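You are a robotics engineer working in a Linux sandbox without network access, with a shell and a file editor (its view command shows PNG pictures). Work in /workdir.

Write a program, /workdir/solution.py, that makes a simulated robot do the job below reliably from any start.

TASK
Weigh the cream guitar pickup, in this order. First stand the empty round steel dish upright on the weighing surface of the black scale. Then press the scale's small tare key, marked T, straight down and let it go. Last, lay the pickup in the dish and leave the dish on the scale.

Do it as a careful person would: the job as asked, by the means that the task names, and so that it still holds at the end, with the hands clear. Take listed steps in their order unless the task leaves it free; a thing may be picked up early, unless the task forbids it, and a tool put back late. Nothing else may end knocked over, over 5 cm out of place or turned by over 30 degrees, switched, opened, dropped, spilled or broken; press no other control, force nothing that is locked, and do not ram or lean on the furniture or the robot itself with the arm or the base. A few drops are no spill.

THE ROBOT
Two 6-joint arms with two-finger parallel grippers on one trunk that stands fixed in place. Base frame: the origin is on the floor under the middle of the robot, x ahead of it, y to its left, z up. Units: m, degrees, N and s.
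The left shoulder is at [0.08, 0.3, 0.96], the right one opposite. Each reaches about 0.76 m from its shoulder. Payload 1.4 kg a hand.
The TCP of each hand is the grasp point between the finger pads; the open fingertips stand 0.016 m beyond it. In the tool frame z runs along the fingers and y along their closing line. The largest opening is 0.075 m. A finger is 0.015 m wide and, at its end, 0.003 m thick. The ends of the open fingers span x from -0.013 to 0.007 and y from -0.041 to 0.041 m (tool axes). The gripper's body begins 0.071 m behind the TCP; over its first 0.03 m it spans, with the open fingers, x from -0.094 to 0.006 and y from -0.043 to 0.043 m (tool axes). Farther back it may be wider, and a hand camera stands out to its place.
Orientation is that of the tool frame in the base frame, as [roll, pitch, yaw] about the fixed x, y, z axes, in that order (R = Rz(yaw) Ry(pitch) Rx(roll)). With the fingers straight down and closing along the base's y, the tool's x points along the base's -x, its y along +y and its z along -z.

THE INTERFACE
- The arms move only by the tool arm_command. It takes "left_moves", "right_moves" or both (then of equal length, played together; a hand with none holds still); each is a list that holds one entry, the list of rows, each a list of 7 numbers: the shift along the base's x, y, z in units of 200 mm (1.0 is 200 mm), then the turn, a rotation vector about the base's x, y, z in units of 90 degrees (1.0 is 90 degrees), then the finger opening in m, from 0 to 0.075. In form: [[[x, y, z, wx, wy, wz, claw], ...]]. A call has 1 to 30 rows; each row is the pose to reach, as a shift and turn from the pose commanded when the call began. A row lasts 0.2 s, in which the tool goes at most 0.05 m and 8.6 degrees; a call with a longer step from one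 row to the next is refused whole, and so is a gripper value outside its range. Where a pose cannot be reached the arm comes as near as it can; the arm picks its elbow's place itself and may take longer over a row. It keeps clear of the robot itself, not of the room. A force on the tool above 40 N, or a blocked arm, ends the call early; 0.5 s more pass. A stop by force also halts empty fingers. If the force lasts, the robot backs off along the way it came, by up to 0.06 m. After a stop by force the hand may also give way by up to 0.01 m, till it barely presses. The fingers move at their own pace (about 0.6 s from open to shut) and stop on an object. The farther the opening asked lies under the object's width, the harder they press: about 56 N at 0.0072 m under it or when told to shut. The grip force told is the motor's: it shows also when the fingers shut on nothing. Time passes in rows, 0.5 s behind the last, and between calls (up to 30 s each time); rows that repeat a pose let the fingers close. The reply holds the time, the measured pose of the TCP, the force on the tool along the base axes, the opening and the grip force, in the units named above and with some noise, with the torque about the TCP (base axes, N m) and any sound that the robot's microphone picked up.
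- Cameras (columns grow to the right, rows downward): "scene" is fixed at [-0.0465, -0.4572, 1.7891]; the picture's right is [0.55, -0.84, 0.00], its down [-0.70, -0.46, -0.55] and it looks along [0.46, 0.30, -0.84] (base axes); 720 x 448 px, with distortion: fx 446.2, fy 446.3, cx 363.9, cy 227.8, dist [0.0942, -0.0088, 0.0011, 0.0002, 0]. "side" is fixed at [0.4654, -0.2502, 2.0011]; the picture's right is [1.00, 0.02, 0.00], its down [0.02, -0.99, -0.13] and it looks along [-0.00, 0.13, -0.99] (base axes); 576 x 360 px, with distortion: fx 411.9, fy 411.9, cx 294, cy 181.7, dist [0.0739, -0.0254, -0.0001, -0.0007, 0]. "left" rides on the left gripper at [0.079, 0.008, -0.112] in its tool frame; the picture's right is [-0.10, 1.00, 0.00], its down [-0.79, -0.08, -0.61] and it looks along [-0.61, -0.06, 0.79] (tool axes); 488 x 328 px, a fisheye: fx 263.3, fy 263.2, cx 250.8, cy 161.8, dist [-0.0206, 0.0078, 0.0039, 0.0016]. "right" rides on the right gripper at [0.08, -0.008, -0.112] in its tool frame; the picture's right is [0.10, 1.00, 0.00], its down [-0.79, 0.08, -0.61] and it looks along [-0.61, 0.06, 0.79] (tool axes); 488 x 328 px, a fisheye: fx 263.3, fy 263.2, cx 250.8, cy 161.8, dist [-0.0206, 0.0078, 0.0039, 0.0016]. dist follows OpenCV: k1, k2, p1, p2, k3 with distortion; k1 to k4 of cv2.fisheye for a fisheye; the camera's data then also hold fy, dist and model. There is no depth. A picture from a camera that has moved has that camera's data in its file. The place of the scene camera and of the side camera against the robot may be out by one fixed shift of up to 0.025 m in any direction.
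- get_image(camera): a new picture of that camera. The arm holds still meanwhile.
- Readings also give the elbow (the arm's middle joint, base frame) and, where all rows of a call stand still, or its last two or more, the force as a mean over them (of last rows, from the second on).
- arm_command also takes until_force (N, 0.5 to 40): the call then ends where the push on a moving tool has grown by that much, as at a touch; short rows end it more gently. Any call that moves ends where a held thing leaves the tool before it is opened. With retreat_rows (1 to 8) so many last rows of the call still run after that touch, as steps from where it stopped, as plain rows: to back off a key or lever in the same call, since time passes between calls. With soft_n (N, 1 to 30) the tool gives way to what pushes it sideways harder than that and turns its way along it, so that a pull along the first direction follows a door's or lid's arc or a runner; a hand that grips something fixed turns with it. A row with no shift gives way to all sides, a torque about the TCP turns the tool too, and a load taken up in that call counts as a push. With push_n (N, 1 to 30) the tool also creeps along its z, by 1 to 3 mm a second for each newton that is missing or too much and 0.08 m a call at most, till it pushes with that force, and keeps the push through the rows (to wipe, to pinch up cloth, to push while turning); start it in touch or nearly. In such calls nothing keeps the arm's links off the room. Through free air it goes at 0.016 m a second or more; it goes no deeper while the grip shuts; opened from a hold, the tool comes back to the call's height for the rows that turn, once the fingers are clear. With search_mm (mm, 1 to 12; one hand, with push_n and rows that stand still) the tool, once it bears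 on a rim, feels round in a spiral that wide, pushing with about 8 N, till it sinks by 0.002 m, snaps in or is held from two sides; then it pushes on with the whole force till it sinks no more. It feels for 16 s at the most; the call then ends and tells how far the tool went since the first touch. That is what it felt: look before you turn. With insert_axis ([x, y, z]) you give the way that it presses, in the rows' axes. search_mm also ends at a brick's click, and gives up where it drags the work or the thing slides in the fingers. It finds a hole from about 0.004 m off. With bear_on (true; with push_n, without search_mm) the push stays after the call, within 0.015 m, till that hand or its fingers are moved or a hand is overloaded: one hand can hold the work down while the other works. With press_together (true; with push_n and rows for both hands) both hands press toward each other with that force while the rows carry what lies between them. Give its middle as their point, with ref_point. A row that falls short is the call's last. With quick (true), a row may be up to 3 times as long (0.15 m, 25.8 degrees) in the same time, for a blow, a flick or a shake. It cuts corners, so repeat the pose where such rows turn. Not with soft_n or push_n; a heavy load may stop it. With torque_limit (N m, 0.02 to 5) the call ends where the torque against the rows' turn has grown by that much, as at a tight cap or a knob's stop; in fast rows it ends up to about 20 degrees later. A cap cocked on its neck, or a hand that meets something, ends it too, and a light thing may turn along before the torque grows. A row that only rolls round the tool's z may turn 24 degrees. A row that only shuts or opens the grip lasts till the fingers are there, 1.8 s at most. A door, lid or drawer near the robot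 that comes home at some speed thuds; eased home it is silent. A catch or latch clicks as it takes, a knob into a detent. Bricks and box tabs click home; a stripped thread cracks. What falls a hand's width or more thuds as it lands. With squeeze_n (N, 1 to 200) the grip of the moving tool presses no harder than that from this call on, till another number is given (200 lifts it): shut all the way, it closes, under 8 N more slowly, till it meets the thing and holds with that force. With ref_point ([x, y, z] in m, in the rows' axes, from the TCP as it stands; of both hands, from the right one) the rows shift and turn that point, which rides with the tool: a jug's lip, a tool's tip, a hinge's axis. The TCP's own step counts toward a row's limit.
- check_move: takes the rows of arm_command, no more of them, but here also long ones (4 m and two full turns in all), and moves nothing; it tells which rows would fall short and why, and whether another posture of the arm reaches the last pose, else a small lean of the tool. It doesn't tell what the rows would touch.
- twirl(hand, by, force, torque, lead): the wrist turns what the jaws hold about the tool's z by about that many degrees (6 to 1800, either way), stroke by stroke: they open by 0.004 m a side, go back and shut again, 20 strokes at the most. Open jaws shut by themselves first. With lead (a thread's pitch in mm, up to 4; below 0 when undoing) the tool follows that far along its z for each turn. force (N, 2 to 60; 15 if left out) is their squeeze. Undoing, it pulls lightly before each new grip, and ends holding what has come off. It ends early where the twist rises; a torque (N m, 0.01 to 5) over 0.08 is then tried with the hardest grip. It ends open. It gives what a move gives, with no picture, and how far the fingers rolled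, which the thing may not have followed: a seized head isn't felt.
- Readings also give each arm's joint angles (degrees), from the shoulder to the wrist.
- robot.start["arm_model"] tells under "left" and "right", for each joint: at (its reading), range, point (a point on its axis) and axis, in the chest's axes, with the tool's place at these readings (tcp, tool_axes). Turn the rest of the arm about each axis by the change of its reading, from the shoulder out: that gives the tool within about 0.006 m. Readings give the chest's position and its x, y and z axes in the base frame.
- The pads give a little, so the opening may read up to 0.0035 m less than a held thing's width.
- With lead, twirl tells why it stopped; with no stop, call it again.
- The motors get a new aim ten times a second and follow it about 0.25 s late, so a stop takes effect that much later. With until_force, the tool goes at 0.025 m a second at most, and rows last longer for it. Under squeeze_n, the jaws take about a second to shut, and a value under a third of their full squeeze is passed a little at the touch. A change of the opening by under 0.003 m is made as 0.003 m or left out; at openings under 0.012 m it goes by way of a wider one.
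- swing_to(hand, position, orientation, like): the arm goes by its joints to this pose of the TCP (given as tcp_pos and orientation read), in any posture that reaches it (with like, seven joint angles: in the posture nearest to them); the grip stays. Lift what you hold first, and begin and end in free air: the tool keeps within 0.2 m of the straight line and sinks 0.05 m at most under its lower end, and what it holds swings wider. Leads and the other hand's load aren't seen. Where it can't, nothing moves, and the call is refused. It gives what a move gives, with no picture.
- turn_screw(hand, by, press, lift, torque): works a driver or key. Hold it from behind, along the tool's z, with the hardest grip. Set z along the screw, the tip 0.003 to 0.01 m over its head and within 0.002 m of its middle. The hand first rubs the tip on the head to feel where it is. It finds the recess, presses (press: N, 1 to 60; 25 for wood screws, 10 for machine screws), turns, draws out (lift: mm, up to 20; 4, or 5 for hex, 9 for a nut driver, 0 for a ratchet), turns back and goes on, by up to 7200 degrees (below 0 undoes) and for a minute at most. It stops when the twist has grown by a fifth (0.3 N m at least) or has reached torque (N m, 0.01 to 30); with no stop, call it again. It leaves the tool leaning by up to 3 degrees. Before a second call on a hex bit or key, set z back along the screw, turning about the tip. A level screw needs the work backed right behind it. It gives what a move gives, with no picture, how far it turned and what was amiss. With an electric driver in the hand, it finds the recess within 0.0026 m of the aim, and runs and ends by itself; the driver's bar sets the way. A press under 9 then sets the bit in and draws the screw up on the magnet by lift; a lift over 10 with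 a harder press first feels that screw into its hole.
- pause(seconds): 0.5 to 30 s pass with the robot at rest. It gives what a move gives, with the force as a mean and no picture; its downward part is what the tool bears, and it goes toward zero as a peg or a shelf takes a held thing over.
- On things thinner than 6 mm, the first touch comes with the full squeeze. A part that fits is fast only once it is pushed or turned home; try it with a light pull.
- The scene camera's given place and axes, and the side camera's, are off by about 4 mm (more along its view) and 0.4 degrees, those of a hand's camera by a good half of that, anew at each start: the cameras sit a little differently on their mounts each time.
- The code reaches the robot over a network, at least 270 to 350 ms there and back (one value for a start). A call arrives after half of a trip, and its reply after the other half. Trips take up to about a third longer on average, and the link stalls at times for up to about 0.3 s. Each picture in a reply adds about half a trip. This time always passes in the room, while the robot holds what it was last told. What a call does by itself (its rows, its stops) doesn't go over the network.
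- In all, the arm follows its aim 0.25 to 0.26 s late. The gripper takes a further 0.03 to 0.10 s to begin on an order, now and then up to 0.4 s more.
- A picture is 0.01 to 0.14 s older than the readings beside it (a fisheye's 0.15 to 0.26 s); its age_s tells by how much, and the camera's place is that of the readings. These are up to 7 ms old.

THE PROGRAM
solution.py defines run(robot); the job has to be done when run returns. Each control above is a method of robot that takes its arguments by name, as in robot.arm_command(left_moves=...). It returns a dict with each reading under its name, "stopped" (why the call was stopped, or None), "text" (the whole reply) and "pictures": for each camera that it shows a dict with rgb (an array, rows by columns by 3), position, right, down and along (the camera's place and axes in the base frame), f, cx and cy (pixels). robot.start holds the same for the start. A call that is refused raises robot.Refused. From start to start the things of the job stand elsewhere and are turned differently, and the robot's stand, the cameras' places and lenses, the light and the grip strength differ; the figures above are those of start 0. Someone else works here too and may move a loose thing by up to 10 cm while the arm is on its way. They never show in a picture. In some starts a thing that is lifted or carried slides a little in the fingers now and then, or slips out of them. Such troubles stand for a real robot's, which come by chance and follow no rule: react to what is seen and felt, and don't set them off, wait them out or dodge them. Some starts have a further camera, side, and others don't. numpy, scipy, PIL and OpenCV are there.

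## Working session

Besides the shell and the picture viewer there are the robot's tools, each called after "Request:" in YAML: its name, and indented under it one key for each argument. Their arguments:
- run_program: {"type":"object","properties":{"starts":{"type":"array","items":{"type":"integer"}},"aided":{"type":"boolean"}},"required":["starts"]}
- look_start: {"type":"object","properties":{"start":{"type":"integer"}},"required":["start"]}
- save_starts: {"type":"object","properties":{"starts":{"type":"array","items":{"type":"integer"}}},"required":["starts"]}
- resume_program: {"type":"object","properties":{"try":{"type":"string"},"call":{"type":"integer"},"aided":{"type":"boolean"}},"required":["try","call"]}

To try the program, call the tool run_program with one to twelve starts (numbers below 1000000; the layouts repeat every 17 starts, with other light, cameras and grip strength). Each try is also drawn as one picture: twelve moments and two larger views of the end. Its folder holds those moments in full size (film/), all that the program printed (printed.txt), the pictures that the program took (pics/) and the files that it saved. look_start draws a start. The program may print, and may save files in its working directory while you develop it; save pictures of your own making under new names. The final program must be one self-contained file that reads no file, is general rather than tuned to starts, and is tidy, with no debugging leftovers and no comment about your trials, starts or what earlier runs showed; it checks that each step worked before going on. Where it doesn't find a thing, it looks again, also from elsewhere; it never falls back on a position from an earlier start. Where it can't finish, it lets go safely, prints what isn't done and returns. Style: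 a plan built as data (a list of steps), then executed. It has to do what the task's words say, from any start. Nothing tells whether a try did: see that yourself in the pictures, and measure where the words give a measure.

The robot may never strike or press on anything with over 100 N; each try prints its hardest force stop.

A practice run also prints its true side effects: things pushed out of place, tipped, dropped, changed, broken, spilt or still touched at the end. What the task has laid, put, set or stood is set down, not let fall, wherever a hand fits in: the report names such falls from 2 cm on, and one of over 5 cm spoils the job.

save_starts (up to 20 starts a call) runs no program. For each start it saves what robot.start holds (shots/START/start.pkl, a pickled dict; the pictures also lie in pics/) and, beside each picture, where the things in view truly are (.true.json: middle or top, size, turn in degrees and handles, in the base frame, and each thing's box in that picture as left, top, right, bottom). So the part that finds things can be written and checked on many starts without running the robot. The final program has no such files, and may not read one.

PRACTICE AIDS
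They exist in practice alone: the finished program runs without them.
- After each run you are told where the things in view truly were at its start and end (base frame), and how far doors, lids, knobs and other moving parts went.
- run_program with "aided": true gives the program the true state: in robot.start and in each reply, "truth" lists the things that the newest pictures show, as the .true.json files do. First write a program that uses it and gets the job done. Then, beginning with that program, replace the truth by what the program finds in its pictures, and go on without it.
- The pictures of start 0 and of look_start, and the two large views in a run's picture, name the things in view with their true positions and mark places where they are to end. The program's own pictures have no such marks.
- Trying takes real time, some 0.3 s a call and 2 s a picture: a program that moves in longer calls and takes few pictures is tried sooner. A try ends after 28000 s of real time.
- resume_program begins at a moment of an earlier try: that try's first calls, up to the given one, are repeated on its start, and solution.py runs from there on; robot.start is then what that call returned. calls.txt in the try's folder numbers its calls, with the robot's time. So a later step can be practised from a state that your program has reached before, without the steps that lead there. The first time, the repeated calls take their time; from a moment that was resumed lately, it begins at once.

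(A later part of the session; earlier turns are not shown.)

```bash
cd /workdir/dev; ls -la; cat build.sh; cat p1_head.py p2_vision.py
```

```text
total 256
drwxr-xr-x 3 agent agent  4096 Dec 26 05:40 .
drwxr-xr-x 9 agent agent  4096 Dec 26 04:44 ..
-rwxr-xr-x 1 agent agent   271 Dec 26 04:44 build.sh
-rw-r--r-- 1 agent agent  1880 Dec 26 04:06 cam.py
-rw-r--r-- 1 agent agent  3989 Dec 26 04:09 core0.py
-rw-r--r-- 1 agent agent  4821 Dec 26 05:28 debug.py
-rw-r--r-- 1 agent agent   285 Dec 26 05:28 ed.py
-rw-r--r-- 1 agent agent 31971 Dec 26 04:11 err.pkl
-rw-r--r-- 1 agent agent  1622 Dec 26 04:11 errm.py
-rw-r--r-- 1 agent agent  1959 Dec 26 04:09 explore2.py
-rw-r--r-- 1 agent agent  1650 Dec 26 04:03 explore_head.py
-rw-r--r-- 1 agent agent  2699 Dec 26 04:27 fing.py
-rw-r--r-- 1 agent agent  3035 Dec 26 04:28 fing2.py
-rw-r--r-- 1 agent agent  1830 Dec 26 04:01 kin.py
-rw-r--r-- 1 agent agent  1384 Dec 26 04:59 lag.py
-rw-r--r-- 1 agent agent  1708 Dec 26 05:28 lib.py
-rw-r--r-- 1 agent agent  1378 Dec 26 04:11 mount.py
-rw-r--r-- 1 agent agent   634 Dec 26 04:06 o1.py
-rw-r--r-- 1 agent agent   793 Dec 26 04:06 o2.py
-rw-r--r-- 1 agent agent  1293 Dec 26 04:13 o3.py
drwxr-xr-x 2 agent agent  4096 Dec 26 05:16 old1
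-rw-r--r-- 1 agent agent  9334 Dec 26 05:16 p1_head.py
-rw-r--r-- 1 agent agent 10324 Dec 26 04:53 p2_vision.py
-rw-r--r-- 1 agent agent  7213 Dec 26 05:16 p3_calibration.py
-rw-r--r-- 1 agent agent  5967 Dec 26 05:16 p4_arm.py
-rw-r--r-- 1 agent agent 12338 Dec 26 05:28 p5_room.py
-rw-r--r-- 1 agent agent  6006 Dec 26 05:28 p6_eyes.py
-rw-r--r-- 1 agent agent  9506 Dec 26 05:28 p7_steps.py
-rw-r--r-- 1 agent agent   969 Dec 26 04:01 reach1.py
-rw-r--r-- 1 agent agent  4386 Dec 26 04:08 sfit.py
-rw-r--r-- 1 agent agent   776 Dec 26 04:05 sheet.py
-rw-r--r-- 1 agent agent  1182 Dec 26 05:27 t_16.py
-rw-r--r-- 1 agent agent  2249 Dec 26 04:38 t_cal.py
-rw-r--r-- 1 agent agent   575 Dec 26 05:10 t_disp.py
-rw-r--r-- 1 agent agent  1053 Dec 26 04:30 t_fixed.py
-rw-r--r-- 1 agent agent  2250 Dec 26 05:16 t_plan.py
-rw-r--r-- 1 agent agent   641 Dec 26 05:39 t_sight.py
-rw-r--r-- 1 agent agent  1052 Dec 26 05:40 t_stiff.py
-rw-r--r-- 1 agent agent  1689 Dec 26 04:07 tri.py
-rw-r--r-- 1 agent agent  1541 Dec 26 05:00 x_lag.py
-rw-r--r-- 1 agent agent  1228 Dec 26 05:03 x_lag2.py
-rw-r--r-- 1 agent agent   418 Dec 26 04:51 z1.py
-rw-r--r-- 1 agent agent  2136 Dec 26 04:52 z2.py
#!/bin/bash
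cd /workdir/dev
cat p1_head.py p2_vision.py p3_calibration.py p4_arm.py p5_room.py p6_eyes.py p7_steps.py > /workdir/solution.py
[ "$1" = final ] || cat debug.py >> /workdir/solution.py
python3 -m py_compile /workdir/solution.py && wc -l /workdir/solution.py
"""Weigh the guitar pickup: dish onto the scale, press the tare key, pickup into the dish.

The fixed cameras give a first idea of where things are; the hand camera measures them.
The scale serves as a calibration target for the arm, whose readings are some degrees off.
Tool poses are chosen from candidates by reach and clearance. PLAN, at the end, lists the steps.
Lengths are in metres, angles in degrees; a thing's pose is that of the middle of its foot.
"""
import copy
from collections import namedtuple

import cv2
import numpy as np
from scipy.spatial.transform import Rotation

HAND = "right"
FIXED_CAMERAS = ("scene", "side")
BENCH_HEIGHT = 0.90  # nominal; the calibration measures it
BENCH_MIDDLE, BENCH_HALF = np.array([0.60, -0.22, BENCH_HEIGHT]), np.array([0.22, 0.42])  # where to search
WAITING_PLACE = np.array([0.40, -0.35, 1.03])  # of the hand, in front of the bench
NEAR_DEPTH = 0.62  # up to here the bench's front is free

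# The scale, with x from its display toward its back.
SCALE_HALF = np.array([0.110, 0.085])
SCALE_HEIGHT = 0.018
SCALE_CORNER = 0.020
DISPLAY_MIDDLE = np.array([-0.0861, 0.0, SCALE_HEIGHT])
DISPLAY_HALF = np.array([0.01235, 0.0308])
KEY_TOP = np.array([-0.086, -0.055, SCALE_HEIGHT + 0.003])
PAN_MIDDLE = np.array([0.018, 0.0, SCALE_HEIGHT])

# The dish, a flared bowl on a narrower foot, as circles of (radius, height).
DISH_RIM, DISH_FLOOR, DISH_FOOT = np.array([[0.0735, 0.042], [0.063, 0.012], [0.045, 0.0]])
DISH_WALL = np.array([0.0705, 0.042])  # the wall's top, under the rim's lip
DISH_FLARE = np.degrees(np.arctan2(*(DISH_WALL - DISH_FLOOR)))
DISH_INSIDE = 0.014  # the height at which a thing lies in it

PICKUP_HALF = np.array([0.034, 0.018])
PICKUP_HEIGHT = 0.018
PICKUP_TABS = 0.0415  # from the middle to the end of a mounting tab
POLE_PITCH = 0.0102

# The hand, in tool axes. A finger's y counts outward from its pad.
WIDE_OPEN = 0.075
FINGER_BACK = np.array([[0.007, 0.0023, 0.0134], [0.007, 0.0069, -0.0124], [0.007, 0.0253, -0.057]])
FINGER_FRONT = np.array([[-0.0077, 0.0, 0.0134], [-0.0481, 0.0, -0.045]])
FINGER_SECTIONS = [((-0.006, 0.007), (0, 0.003), (0.016,)), ((-0.026, 0.007), (0, 0.007), (-0.0124,)),
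                   ((-0.056, 0.007), (0, 0.025), (-0.057,))]
FINGERTIP = np.array([0.005, 0.0, 0.016])
BODY = (-0.094, -0.044, 0.006), (-0.055, 0, 0.055), (-0.057, -0.10)
CAMERA = (0.066, 0.096), (-0.023, 0.007), (-0.10, -0.13)
CAMERA_STALK = (0.02, 0.04), (-0.015, 0.01), (-0.10, -0.13)
WRIST = (-0.15, -0.08, -0.01), (-0.035, 0.035), (-0.14, -0.21)  # does not roll with the tool

# How the things are handled.
Grip = namedtuple("Grip", "opening least_gap most_gap release")  # release: how much wider the fingers go to let go
GRIPS = {"dish": Grip(0.04, 0.001, 0.008, 0.025), "pickup": Grip(0.058, 0.031, 0.040, 0.011)}
HOVER = 0.05  # the hand looks again from this far above its goal
CARRY = 0.04  # the height of a carried thing over the bench
DISH_SETBACK = 0.01  # the laden arm bends and reaches about this much farther than it reads
PICKUP_GRIP_HEIGHT = 0.004  # of the fingertips over the pickup's foot
SLIDE_PRESS = 0.02  # how far under the pickup's top the fingertips aim when they slide it

UP = np.array([0.0, 0.0, 1.0])
X_AXIS, Y_AXIS = np.array([1.0, 0.0, 0.0]), np.array([0.0, 1.0, 0.0])
FINGERS_DOWN = np.diag([-1.0, 1.0, -1.0])


class Trouble(Exception):
    """A step did not work out."""


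# ---------------------------------------------------------------- geometry

def unit(v):
    v = np.asarray(v, float)
    return v / np.maximum(np.linalg.norm(v, axis=-1, keepdims=True), 1e-12)


def turn(axis, degrees):
    """Rotation matrices about one axis, for one angle or an array of angles."""
    x, y, z = unit(axis)
    k = np.array([[0, -z, y], [z, 0, -x], [-y, x, 0]])
    a = np.radians(degrees)[..., None, None]
    return np.eye(3) + np.sin(a) * k + (1 - np.cos(a)) * (k @ k)


def from_rotvec(degrees):
    return Rotation.from_rotvec(degrees, degrees=True).as_matrix()


def to_rotvec(R):
    return Rotation.from_matrix(R).as_rotvec(degrees=True)


def apply(R, v):
    return (R @ np.asarray(v, float)[..., None])[..., 0]


def transposed(R):
    return np.swapaxes(R, -1, -2)


def angle_about(axis, a, b):
    """The signed angle that turns a to b about the axis."""
    return np.degrees(np.arctan2(np.cross(a, b) @ axis, (a * b).sum(-1) - (a @ axis) * (b @ axis)))


def wrapped(degrees, period=360.0):
    return (degrees + period / 2) % period - period / 2


def flat_distance(a, b):
    return np.linalg.norm((a - b)[..., :2], axis=-1)


def grid(*axes):
    """Every combination of the given values, as one flat array for each axis."""
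    return [values.ravel() for values in np.meshgrid(*(np.array(a, float) for a in axes), indexing="ij")]


class Pose(namedtuple("Pose", "p R")):
    """A position and an orientation, or arrays of them."""

    def __matmul__(self, other):
        return Pose(self.at(other.p), self.R @ other.R)

    def at(self, point):
        return self.p + apply(self.R, point)

    def carry(self, points):
        """A whole set of points as each pose places it."""
        return self.p[..., None, :] + points @ transposed(self.R)

    def local(self, points):
        return (points - self.p) @ self.R

    def inverse(self):
        return Pose(-apply(transposed(self.R), self.p), transposed(self.R))

    def shifted(self, by):
        p = self.p + by
        return Pose(p, np.broadcast_to(self.R, p.shape + (3,)))

    def take(self, index):
        return Pose(self.p[index], self.R[index])

    @property
    def yaw(self):
        return np.degrees(np.arctan2(self.R[..., 1, 0], self.R[..., 0, 0]))

    @property
    def tilt(self):
        return np.degrees(np.arccos(np.clip(self.R[..., 2, 2], -1, 1)))


def standing(x, y, z, yaw):
    x, y, z, yaw = np.broadcast_arrays(x, y, z, yaw)
    return Pose(np.stack([x, y, z], -1).astype(float), turn(UP, yaw))


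def offset(six):
    """The pose made of a shift and a rotation vector."""
    return Pose(six[..., :3], from_rotvec(six[..., 3:]))


class Chain:
    """Forward and inverse kinematics of the arm, for single poses or arrays of them."""

    LEAST_BEND = 14  # a straighter elbow is hard to control

    def __init__(self, start):
        model = start["arm_model"][HAND]
        chest, axes = np.array(start["chest position"]), np.array(start["chest axes"])
        used = [i for i, axis in enumerate(model["axis"]) if np.linalg.norm(axis) > 0.5]
        self.at = np.array(model["at"])[used]
        self.low, self.high = np.array(model["range"])[used].T
        self.points = chest + np.array(model["point"])[used] @ axes
        self.axes = unit(np.array(model["axis"])[used] @ axes)
        self.tool = Pose(chest + np.array(model["tcp"]) @ axes,
                         from_rotvec(to_rotvec((np.array(model["tool_axes"]) @ axes).T)))
        self.wrist = self.points[5] + self.axes[5] * ((self.points[4] - self.points[5]) @ self.axes[5])
        self.upper, self.lower = np.diff(self.points[1:4], axis=0)
        self.straight = self.at[2] - angle_about(self.axes[1], self.upper, self.lower)  # the elbow's reading
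        self.low[2] = self.straight + self.LEAST_BEND / 2

    def bearing(self, point):
        """The direction in which a point lies from the arm's foot."""
        return angle_about(UP, X_AXIS, point - self.points[0])

    def links(self, q):
        """The motion of each link from the model's posture to the joint angles q."""
        moved = [Pose(np.zeros(3), np.eye(3))]
        for i, (point, axis) in enumerate(zip(self.points, self.axes)):
            step = turn(axis, q[..., i] - self.at[i])
            moved.append(moved[-1] @ Pose(point - apply(step, point), step))
        return moved[1:]

    def forward(self, q):
        return self.links(q)[-1] @ self.tool

    def inverse(self, pose, offsets=0.0):
        """Joint angles for tool poses, and the degrees left to the nearest limit (below 0: out of reach)."""
        pt, ax = self.points, self.axes
        total = pose.R @ self.tool.R.T
        wrist = pose.p + apply(total, self.wrist - self.tool.p) - pt[0]
        swing = angle_about(ax[0], self.wrist - pt[0], wrist)
        back = turn(ax[0], -swing)
        total, wrist = back @ total, apply(back, wrist) + pt[0]
        along = apply(total, ax[5])
        rest = angle_about(ax[4], ax[1], ax[5])
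        yaw = np.sign(rest) * np.degrees(np.arccos(np.clip(along @ ax[1], -1, 1))) - rest
        pitch = angle_about(ax[1], apply(turn(ax[4], yaw), ax[5]), along)
        pitched = turn(ax[1], pitch)
        roll = angle_about(ax[5], ax[4], apply(transposed(pitched @ turn(ax[4], yaw)) @ total, ax[4]))
        span = wrist - apply(pitched, self.wrist - pt[3]) - pt[1]
        u, v = np.linalg.norm(self.upper), np.linalg.norm(self.lower)
        bend = np.degrees(np.arccos(np.clip(((span * span).sum(-1) - u * u - v * v) / (2 * u * v), -1, 1)))
        elbow = self.straight + bend - self.at[2]
        shoulder = angle_about(ax[1], self.upper + apply(turn(ax[1], elbow), self.lower), span)
        q = wrapped(self.at + np.stack([swing, shoulder, elbow, pitch - shoulder - elbow, yaw, roll], -1) - offsets)
        spare = np.minimum(q - self.low, self.high - q).min(-1)
        return q, np.minimum(spare, (q[..., 2] - self.straight - self.LEAST_BEND) / 3)


# ---------------------------------------------------------------- pictures

class Lens:
    """A camera's projection: a pinhole with distortion, or a fisheye."""

    def __init__(self, picture):
        self.focal = np.array([picture["f"], picture.get("fy", picture["f"])])
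        self.middle = np.array([picture["cx"], picture["cy"]])
        self.dist = np.array(picture.get("dist", np.zeros(5)), float)
        self.fisheye = picture.get("model") == "fisheye"
        self.size = np.array(picture["rgb"].shape[1::-1])

    def pixels(self, points):
        """Where points given in the camera's axes appear."""
        x, y, z = np.moveaxis(points, -1, 0)
        k = self.dist
        if self.fisheye:
            r = np.hypot(x, y) + 1e-12
            a = np.arctan2(r, z)
            gain = a * np.polyval([k[3], k[2], k[1], k[0], 1], a * a) / r
            u, v = x * gain, y * gain
        else:
            x, y = x / np.maximum(z, 1e-3), y / np.maximum(z, 1e-3)
            r2 = np.minimum(x * x + y * y, 2)
            gain = np.polyval([k[4], k[1], k[0], 1], r2)
            u = x * gain + 2 * k[2] * x * y + k[3] * (r2 + 2 * x * x)
            v = y * gain + 2 * k[3] * x * y + k[2] * (r2 + 2 * y * y)
        return np.stack([u, v], -1) * self.focal + self.middle


def given_pose(picture):
    axes = np.array([picture["right"], picture["down"], picture["along"]]).T
    return Pose(np.array(picture["position"]), from_rotvec(to_rotvec(axes)))


def sample(image, uv):
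    """The image's values at an array of pixel positions; 0 outside it."""
    flat = np.clip(uv, -9, 9999).astype(np.float32).reshape(-1, uv.shape[-2], 2)
    return cv2.remap(image, flat, None, cv2.INTER_LINEAR).reshape(uv.shape[:-1] + image.shape[2:])


def blurred(image, sigma):
    return cv2.GaussianBlur(image, (0, 0), sigma)


class View:
    """A picture, the pose it was taken from, and the images that the searches work on."""

    def __init__(self, picture, pose=None):
        self.lens = Lens(picture)
        self.pose = given_pose(picture) if pose is None else pose
        rgb = picture["rgb"].astype(np.float32)
        self.grey = blurred(rgb.mean(2), 0.6)
        self.cream = blurred(np.log(np.maximum(rgb[..., 0] + rgb[..., 1] - rgb[..., 2], 0) + 60), 0.6)
        smooth = blurred(np.log(rgb + 25), 0.8)
        gy, gx = np.gradient(smooth, axis=(0, 1))
        tensor = blurred(np.dstack([(gx * gx - gy * gy).mean(2), 2 * (gx * gy).mean(2),
                                    (gx * gx + gy * gy).mean(2)]), 0.8)
        strength = np.sqrt(tensor[..., 2:]) + 1e-6
        self.edges = tensor[..., :2] / (strength * (strength + 0.025))  # doubled direction, length 0 to 1
        self.free = cv2.erode((blurred(rgb.max(2), 1.0) > 4).astype(np.float32), np.ones((7, 7)),
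                              borderType=cv2.BORDER_CONSTANT, borderValue=0)

    def project(self, points):
        return self.lens.pixels(self.pose.local(points))

    def hide(self, points):
        """Leave out what lies behind the convex body with these corners."""
        hull = cv2.convexHull(self.project(points).astype(np.int32))
        cv2.fillConvexPoly(self.free, hull, 0)
        cv2.polylines(self.free, [hull], True, 0, 9)

    def sees(self, uv):
        return sample(self.free, uv) > 0.99


def maximise(score, x, spread, rounds=9, tries=160):
    """Climb a score that takes many parameter rows at once; returns the best row and its score."""
    rng = np.random.default_rng(0)
    best, shape = np.array(x, float), np.diag(np.array(spread, float))
    for _ in range(rounds):
        rows = np.vstack([best, best + rng.standard_normal((tries, len(best))) @ shape.T])
        values = score(rows)
        order = np.argsort(-values)
        best, top = rows[order[0]], values[order[0]]
        good = rows[order[:tries // 10]] - best
        shape = np.linalg.cholesky(0.7 * good.T @ good / len(good) + 0.1 * shape @ shape.T)
    return best, top


def peaks(values, radius, count):
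    """Indices of the highest local maxima of a 2D array."""
    values = values.astype(np.float32)
    local = (values >= cv2.dilate(values, np.ones((2 * radius + 1,) * 2))) & (values > 0)
    return sorted(map(tuple, np.argwhere(local)), key=lambda i: -values[i])[:count]


def area(middle, half, step, z):
    """A level, square grid of points."""
    steps = np.arange(-half, half + step / 2, step)
    x, y = np.meshgrid(middle[0] + steps, middle[1] + steps)
    return np.stack([x, y, np.full_like(x, z)], -1)


def box_distance(points, half, corner=0.0):
    """Signed distance from a box about the origin, in as many dimensions as half has."""
    d = np.abs(points[..., :len(half)]) - half + corner
    return np.linalg.norm(np.maximum(d, 0), axis=-1) + np.minimum(d.max(-1), 0) - corner


class Pattern:
    """The light and dark of a thing's flat top, round one light patch (the anchor)."""

    def __init__(self, points, shades, weights, anchor, period):
        used = weights > 0
        self.points, self.shades, self.weights = points[used], shades[used], weights[used] / weights.sum()
        self.anchor, self.period = anchor, period

    def score(self, view, poses):
        """Correlation with the picture for each pose, lowered where much is hidden or pale."""
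        uv = view.project(poses.carry(self.points))
        w = self.weights * view.sees(uv)
        seen = w.sum(-1)
        w = w / (seen[..., None] + 1e-9)
        a, b = (v - (w * v).sum(-1, keepdims=True) for v in (sample(view.cream, uv), self.shades))
        spread = ((w * a * a).sum(-1) + 0.04 ** 2) * ((w * b * b).sum(-1) + 0.03 ** 2)
        return (w * a * b).sum(-1) / np.sqrt(spread) * np.minimum(1, seen / 0.7)

    def find(self, view, middle, half, z):
        """(score, pose) of the likely places within a square, best first, for a thing standing at height z."""
        points = area(middle, half, 0.003, z + self.anchor[2])
        uv = view.project(points)
        seen, shade = view.sees(uv).astype(np.float32), sample(view.cream, uv)
        inner, outer = (blurred(shade * seen, s) / (blurred(seen, s) + 1e-6) for s in (3.5, 10))

        def poses(rows):
            placed = standing(rows[..., 0], rows[..., 1], z, rows[..., 2])
            return placed.shifted(-apply(placed.R, self.anchor * [1, 1, 0]))

        found = []
        for i in peaks((inner - outer - 0.03) * seen, 7, 4 + int(30 * half)):
            rows = np.stack(grid(points[i][0] + [-0.007, 0, 0.007], points[i][1] + [-0.007, 0, 0.007],
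                                 np.arange(0, self.period, 12)), -1)
            values = self.score(view, poses(rows))
            if values.max() > 0.35:
                best, value = maximise(lambda r: self.score(view, poses(r)), rows[values.argmax()],
                                       [0.004, 0.004, 6], rounds=7, tries=80)
                found.append((value, poses(best)))
        return sorted(found, key=lambda hit: -hit[0])


def scale_pattern(laden):
    """A pale display on a black slab; when laden, without the part that the dish may hide."""
    points = area([0, 0], 0.126, 0.006, SCALE_HEIGHT).reshape(-1, 3)
    body = box_distance(points, SCALE_HALF, SCALE_CORNER)
    display = box_distance(points - DISPLAY_MIDDLE, DISPLAY_HALF)
    shades = np.where(display < 0, 1.0, np.where(body < 0, 0.0, 0.5))
    weights = np.where(display < 0.012, 8.0, 1.0) * (body < 0.016)
    if laden:
        weights *= points[:, 0] < DISPLAY_MIDDLE[0] + 0.028
    return Pattern(points, shades, weights, DISPLAY_MIDDLE, 360)


def pickup_pattern():
    """Two cream bobbins side by side, each with six dark poles."""
    half = PICKUP_HALF[1] / 2
    x, y = grid((np.arange(-12, 12) + 0.5) * POLE_PITCH / 3, (np.arange(-8, 8) + 0.5) * half / 2.5)
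    points = np.stack([x, y, np.full_like(x, PICKUP_HEIGHT)], -1)
    bobbin = box_distance(np.stack([x, np.abs(y) - half], -1), np.array([PICKUP_HALF[0], half]), half)
    pole = (np.abs(x) < 3 * POLE_PITCH) & (np.hypot(x % POLE_PITCH - POLE_PITCH / 2, np.abs(y) - half) < 0.002)
    shades = np.where(pole, 0.4, np.clip(0.5 - bobbin / 0.002, 0, 1))
    shades[(np.abs(y) < half / 2) & (np.abs(x) < PICKUP_HALF[0] - half)] = 1.0
    return Pattern(points, shades, 1.0 * (bobbin < 0.007), np.array([0, 0, PICKUP_HEIGHT]), 180)


def ring(radius, z, count):
    a = np.linspace(0, 2 * np.pi, count, endpoint=False)
    return np.stack([radius * np.cos(a), radius * np.sin(a), np.full(count, z)], -1)


class DishOutline:
    """The dish is known by two circles: its rim, and the edge of its floor."""

    @staticmethod
    def score(view, poses, count=48):
        """How well edges in the picture run along the two circles, for each pose."""
        eye = poses.inverse().at(view.pose.p)[..., None, :]
        total = weight = 0
        for circle in (DISH_RIM, DISH_FLOOR):
            points = ring(*circle, count)
            uv = view.project(poses.carry(points))
            tx, ty = np.moveaxis(unit(np.roll(uv, -1, -2) - np.roll(uv, 1, -2)), -1, 0)
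            edge = sample(view.edges, uv)
            seen = view.sees(uv)
            if circle is DISH_FLOOR:
                share = (DISH_RIM[1] - circle[1]) / np.maximum(eye[..., 2:] - circle[1], 1e-3)
                seen &= np.linalg.norm((points + (eye - points) * share)[..., :2], axis=-1) < DISH_WALL[0]
            total = total + (seen * (edge[..., 0] * (ty * ty - tx * tx) - edge[..., 1] * 2 * tx * ty)).sum(-1)
            weight = weight + seen.sum(-1)
        return total / np.maximum(weight, 1.1 * count)

    def find(self, view, middle, half, z):
        """(score, pose) of the likely places within a square, best first, for a dish standing at height z."""
        points = area(middle, half, 0.003 if view.lens.fisheye else 0.005, z)
        values = np.array([self.score(view, standing(*row.T, 0), 24) for row in points])
        found = []
        for i in peaks(values, 5, 4):
            best, value = maximise(lambda r: self.score(view, standing(r[:, 0], r[:, 1], z, 0)),
                                   points[i][:2], [0.004, 0.004], rounds=5, tries=60)
            found.append((value, standing(*best, z, 0)))
        return sorted(found, key=lambda hit: -hit[0])


SCALE, LADEN_SCALE, PICKUP, DISH = scale_pattern(False), scale_pattern(True), pickup_pattern(), DishOutline()
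```

```bash
cd /workdir/dev; cat p3_calibration.py p4_arm.py
```

```text
# ---------------------------------------------------------------- calibration

Edges = namedtuple("Edges", "points tangents bright")  # bright: the direction toward the lighter side


def edges_along(lines, fractions):
    """Edge points on straight lines, each line given as (start, end, direction of the lighter side)."""
    rows = [(a + t * (b - a), unit(b - a), bright) for a, b, bright in lines for t in fractions]
    return Edges(*np.array(rows, float).transpose(1, 0, 2))


def box_sides(middle, half, corner, outward):
    """The four straight sides of a level box with round corners."""
    lines = []
    for across, along in ((X_AXIS, Y_AXIS), (Y_AXIS, X_AXIS), (-X_AXIS, Y_AXIS), (-Y_AXIS, X_AXIS)):
        centre, reach = middle + across * np.append(half, 0), along * np.append(half - corner, 0)
        lines.append((centre - reach, centre + reach, outward * across))
    return lines


def finger_edges(opening):
    lines = []
    for side in (-1, 1):
        back, front = ((c + Y_AXIS * opening / 2) * [1, side, 1] for c in (FINGER_BACK, FINGER_FRONT))
        outward = side * Y_AXIS
        lines += [(back[0], back[1], outward), (back[1], back[2], outward), (front[0], front[1], -outward)]
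    return edges_along(lines, np.linspace(0.12, 0.75, 7))


DISPLAY_EDGES = edges_along(box_sides(DISPLAY_MIDDLE, DISPLAY_HALF, 0.003, -1), np.linspace(0, 1, 9))
OUTLINE_EDGES = edges_along(box_sides(UP * SCALE_HEIGHT, SCALE_HALF, SCALE_CORNER, 1), np.linspace(0, 1, 16))


def find_edges(view, placed, edges, reach):
    """Search some pixels across each edge; returns the pixels, the normals and which edges were found."""
    uv = view.lens.pixels(placed.at(edges.points))
    tangent = unit(view.lens.pixels(placed.at(edges.points + 1e-3 * edges.tangents)) - uv)
    normal = tangent[:, ::-1] * [-1, 1]
    lighter = view.lens.pixels(placed.at(edges.points + 1e-3 * edges.bright)) - uv
    normal *= np.sign((lighter * normal).sum(-1, keepdims=True))
    steps = np.arange(-reach, reach + 0.01, 0.25)
    across = uv[:, None] + steps[:, None] * normal[:, None]
    profile = np.mean([sample(view.grey, across + k * tangent[:, None]) for k in (-1.5, 0, 1.5)], axis=0)
    slope = cv2.GaussianBlur(np.gradient(profile, 0.25, axis=1), (0, 0), 2, sigmaY=0.01)
    best = slope.argmax(1)
    uv = uv + steps[best, None] * normal
    return uv, normal, (slope.max(1) > 4) & (best > 0) & (best < len(steps) - 1) & view.sees(uv)


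class Calibration:
    """A Kalman filter for what lies between the arm's readings and what its camera sees.

    Its state: the joints' offsets, the error of the camera's mount, the scale's x, y, z and yaw,
    and the slack that the offsets leave unexplained in the present posture.
    """

    JOINTS, MOUNT, SCALE, SLACK = slice(0, 6), slice(6, 12), slice(12, 16), slice(16, 22)
    SPREAD = np.array([1.5] * 6 + [0.003] * 3 + [0.3] * 3 + [0.05, 0.05, 0.004, 20] + [0.001] * 3 + [0.25] * 3)
    PIXEL_NOISE = 0.6

    def __init__(self, chain, mount):
        self.chain, self.given_mount = chain, mount
        self.state = np.zeros(len(self.SPREAD))
        self.state[self.SCALE] = [0, 0, BENCH_HEIGHT, 0]
        self.covariance = np.diag(self.SPREAD ** 2)

    def mount(self, state):
        return self.given_mount @ offset(state[..., self.MOUNT])

    def tool(self, joints, state):
        return self.chain.forward(joints + state[..., self.JOINTS]) @ offset(state[..., self.SLACK])

    def camera(self, joints, state):
        return self.tool(joints, state) @ self.mount(state)

    def scale(self, state):
        return standing(*np.moveaxis(state[..., self.SCALE], -1, 0))

    def forget(self, part, value):
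        """Begin anew with a part of the state."""
        part = np.arange(len(self.state))[part]
        self.state[part] = value
        self.covariance[part, :] = self.covariance[:, part] = 0
        self.covariance[part, part] = self.SPREAD[part] ** 2

    def fit(self, view, placed, rounds, state):
        """Match edges to the picture; placed(state) gives their frame in the camera's axes.

        Returns the new state, its covariance and the number of edge points that agree with it.
        """
        prior, steps = np.linalg.inv(self.covariance), self.SPREAD * 1e-3
        for edges, reach in rounds:
            uv, normal, found = find_edges(view, placed(state), edges, reach)
            for _ in range(4):
                trials = placed(state + np.vstack([0 * steps, np.diag(steps)]))
                misses = ((view.lens.pixels(trials.carry(edges.points)) - uv) * normal).sum(-1)
                miss, slopes = misses[0], (misses[1:] - misses[0]) / steps[:, None]
                weighted = slopes * found / (1 + (miss / max(0.5, reach / 5)) ** 2) / self.PIXEL_NOISE ** 2
                information = prior + weighted @ slopes.T
                state = state - np.linalg.solve(information, weighted @ miss + prior @ (state - self.state))
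        return state, np.linalg.inv(information), int((found & (np.abs(miss) < 1)).sum())

    def learn_mount(self, view, opening):
        """The outline of the open fingers tells how the camera sits on the hand."""
        edges = finger_edges(opening)
        state, covariance, agreeing = self.fit(view, lambda s: self.mount(s).inverse(),
                                               [(edges, reach) for reach in (8, 5, 3, 2)], self.state)
        if agreeing > 0.6 * len(edges.points):
            self.state, self.covariance = state, covariance
        return agreeing > 0.6 * len(edges.points)

    def learn_scale(self, view, joints, guess):
        """Match the scale's display and outline, which lie about at the guess; tells whether that worked."""
        eye = guess.local(view.pose.p)
        averted = ((OUTLINE_EDGES.points - eye) * OUTLINE_EDGES.bright).sum(-1) > 0.01
        both = Edges(*(np.vstack([a, b[averted]]) for a, b in zip(DISPLAY_EDGES, OUTLINE_EDGES)))
        rounds = [(DISPLAY_EDGES, 6), (DISPLAY_EDGES, 4)] + [(both, reach) for reach in (14, 8, 4, 2)]
        start = self.state.copy()
        start[self.SCALE] = [*guess.p, guess.yaw]
        moved = copy.deepcopy(self)
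        moved.forget(self.SCALE.start + np.array([0, 1, 3]), [*guess.p[:2], guess.yaw])
        for belief in (self, moved):
            state, covariance, agreeing = belief.fit(
                view, lambda s: self.camera(joints, s).inverse() @ self.scale(s), rounds, start)
            change = state - belief.state
            if agreeing >= 30 and change @ np.linalg.solve(belief.covariance, change) < 40:
                self.state, self.covariance = state, covariance
                return True
        return False


def display_shows_weight(view, scale):
    """Whether the text is as wide as several digits and not a lone 0; None if the view does not show it."""
    down, along = np.meshgrid(np.linspace(-0.75, 0.75, 14), np.linspace(-0.85, 0.85, 35))
    uv = view.project(scale.at(DISPLAY_MIDDLE + np.stack([down, along, 0 * down], -1) * np.append(DISPLAY_HALF, 0)))
    if not view.sees(uv).all():
        return None
    ink, outer = sample(view.grey, uv).std(1), np.abs(along[:, 0]) > 0.62
    return bool(ink[outer].mean() > 0.5 * ink[~outer].mean())


# ---------------------------------------------------------------- the arm

SHARES = np.linspace(0, 1, 25)[1:, None]  # of a way, at which it is worked out


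def lattice(spans):
    return np.stack(grid(*spans), -1)


def finger_sections(opening, side):
    return [(lattice(section) + Y_AXIS * opening / 2) * [1, side, 1] for section in FINGER_SECTIONS]


def hand_parts(opening):
    """The corners of the convex parts of the hand that its camera sees."""
    fingers = [finger_sections(opening, side) for side in (-1, 1)]
    return [np.vstack(finger[i:i + 2]) for finger in fingers for i in (0, 1)] + [lattice(BODY)]


def hand_points(opening):
    """Points all over the hand, for judging clearance."""
    fingers = [finger_sections(opening, side) for side in (-1, 1)]
    edges = [np.linspace(finger[i], finger[i + 1], 7).reshape(-1, 3) for finger in fingers for i in (0, 1)]
    return np.vstack(edges + [lattice(part) for part in (BODY, CAMERA, CAMERA_STALK)])


def between(a, b):
    """Poses on the straight way from a to b."""
    return Pose(a.p + SHARES * (b.p - a.p), from_rotvec(SHARES * to_rotvec(b.R @ a.R.T)) @ a.R)


def apart(a, b):
    """The distance and the angle between poses."""
    cosine = (np.sum(a.R * b.R, axis=(-1, -2)) - 1) / 2
    return np.linalg.norm(a.p - b.p, axis=-1), np.degrees(np.arccos(np.clip(cosine, -1, 1)))


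class Arm:
    """The working arm, in true poses: the calibration turns them into readings and back.

    Its joints are soft and come to rest off their aim. The trim is what the aim adds to make up for that.
    """

    ROWS = 28
    MOST_TRIM = np.array([2, 4, 5, 6, 2, 2])

    def __init__(self, robot):
        self.robot, self.reading = robot, robot.start
        self.chain = Chain(robot.start)
        mount = self.read_pose.inverse() @ given_pose(robot.start["pictures"][HAND])
        self.calibration = Calibration(self.chain, mount)
        self.aim, self.trim, self.opening = self.joints, np.zeros(6), WIDE_OPEN

    @property
    def read_pose(self):
        angles = self.reading[HAND + "_orientation"]
        return Pose(np.array(self.reading[HAND + "_tcp_pos"]),
                    Rotation.from_euler("xyz", angles, degrees=True).as_matrix())

    @property
    def joints(self):
        return self.chain.inverse(self.read_pose)[0]

    @property
    def pose(self):
        return self.calibration.tool(self.joints, self.calibration.state)

    @property
    def goal(self):
        """The pose to which the tool was last sent."""
        return self.calibration.tool(self.aim - self.trim, self.calibration.state)

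    @property
    def camera(self):
        return self.calibration.camera(self.joints, self.calibration.state)

    @property
    def gap(self):
        return self.reading[HAND + "_finger_gap"]

    def solve(self, poses):
        """The joint readings at which the tool has these poses, and the degrees left to a limit."""
        state = self.calibration.state
        return self.chain.inverse(poses @ offset(state[Calibration.SLACK]).inverse(), state[Calibration.JOINTS])

    def command(self, aims):
        """One call: a row for each set of joint angles, then two at rest."""
        now, poses = self.chain.forward(self.aim), self.chain.forward(np.vstack([aims, aims[[-1, -1]]]))
        rows = np.column_stack([(poses.p - now.p) / 0.2, to_rotvec(poses.R @ now.R.T) / 90,
                                np.full(len(poses.p), self.opening)])
        try:
            self.reading = self.robot.arm_command(**{HAND + "_moves": [rows.tolist()]})
        except self.robot.Refused as refusal:
            raise Trouble(f"the move was refused: {refusal}") from None
        self.aim = aims[-1]
        if self.reading["stopped"] or "out of reach" in self.reading["text"]:
            self.aim, self.trim = self.joints, np.zeros(6)
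            raise Trouble(f"the move ended early: {self.reading['stopped'] or 'out of reach'}")

    def follow(self, poses, step=0.025, trim=None):
        """Go along poses by at most a step a row, while the trim changes to the one given."""
        trim = np.clip(self.trim if trim is None else trim, -self.MOST_TRIM, self.MOST_TRIM)
        way = self.solve(poses)[0] + np.linspace(self.trim, trim, len(poses.p) + 1)[1:]
        way = np.vstack([self.aim, np.clip(way, self.chain.low + 1.5, self.chain.high - 1.5)])
        distances, angles = apart(self.chain.forward(way[:-1]), self.chain.forward(way[1:]))
        progress = np.append(0, np.cumsum(np.maximum(distances, angles / 200) / step + 1e-6))
        marks = np.linspace(0, progress[-1], int(progress[-1]) + 2)[1:]
        aims = np.column_stack([np.interp(marks, progress, angle) for angle in way.T])
        self.trim = trim
        for first in range(0, len(aims), self.ROWS):
            self.command(aims[first:first + self.ROWS])

    def move(self, goal, step=0.012, trim=None):
        """Go straight to a pose."""
        self.follow(between(self.goal, goal), step, trim)

    def settle(self, goal, tolerance=0.002, tries=4):
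        """Go straight to a pose and trim away sag and friction; returns the distance that remains."""
        self.move(goal)
        for _ in range(tries):
            distance, angle = apart(self.pose, goal)
            if max(distance, angle / 1000) < tolerance:
                break
            self.move(goal, trim=self.trim + (self.solve(goal)[0] - self.joints) * min(1, 0.01 / distance))
        return apart(self.pose, goal)[0]

    def lower(self, depth):
        """Aim lower; tells whether the tool followed."""
        height = self.pose.p[2]
        self.move(self.goal.shifted(-UP * depth), depth / 2)
        return height - self.pose.p[2] > depth / 3

    def relax(self):
        """Aim at where the tool is, so that it neither presses nor springs away."""
        self.move(self.pose, trim=np.zeros(6))

    def grip(self, opening):
        self.opening = opening
        self.command(np.tile(self.aim, (3, 1)))
```

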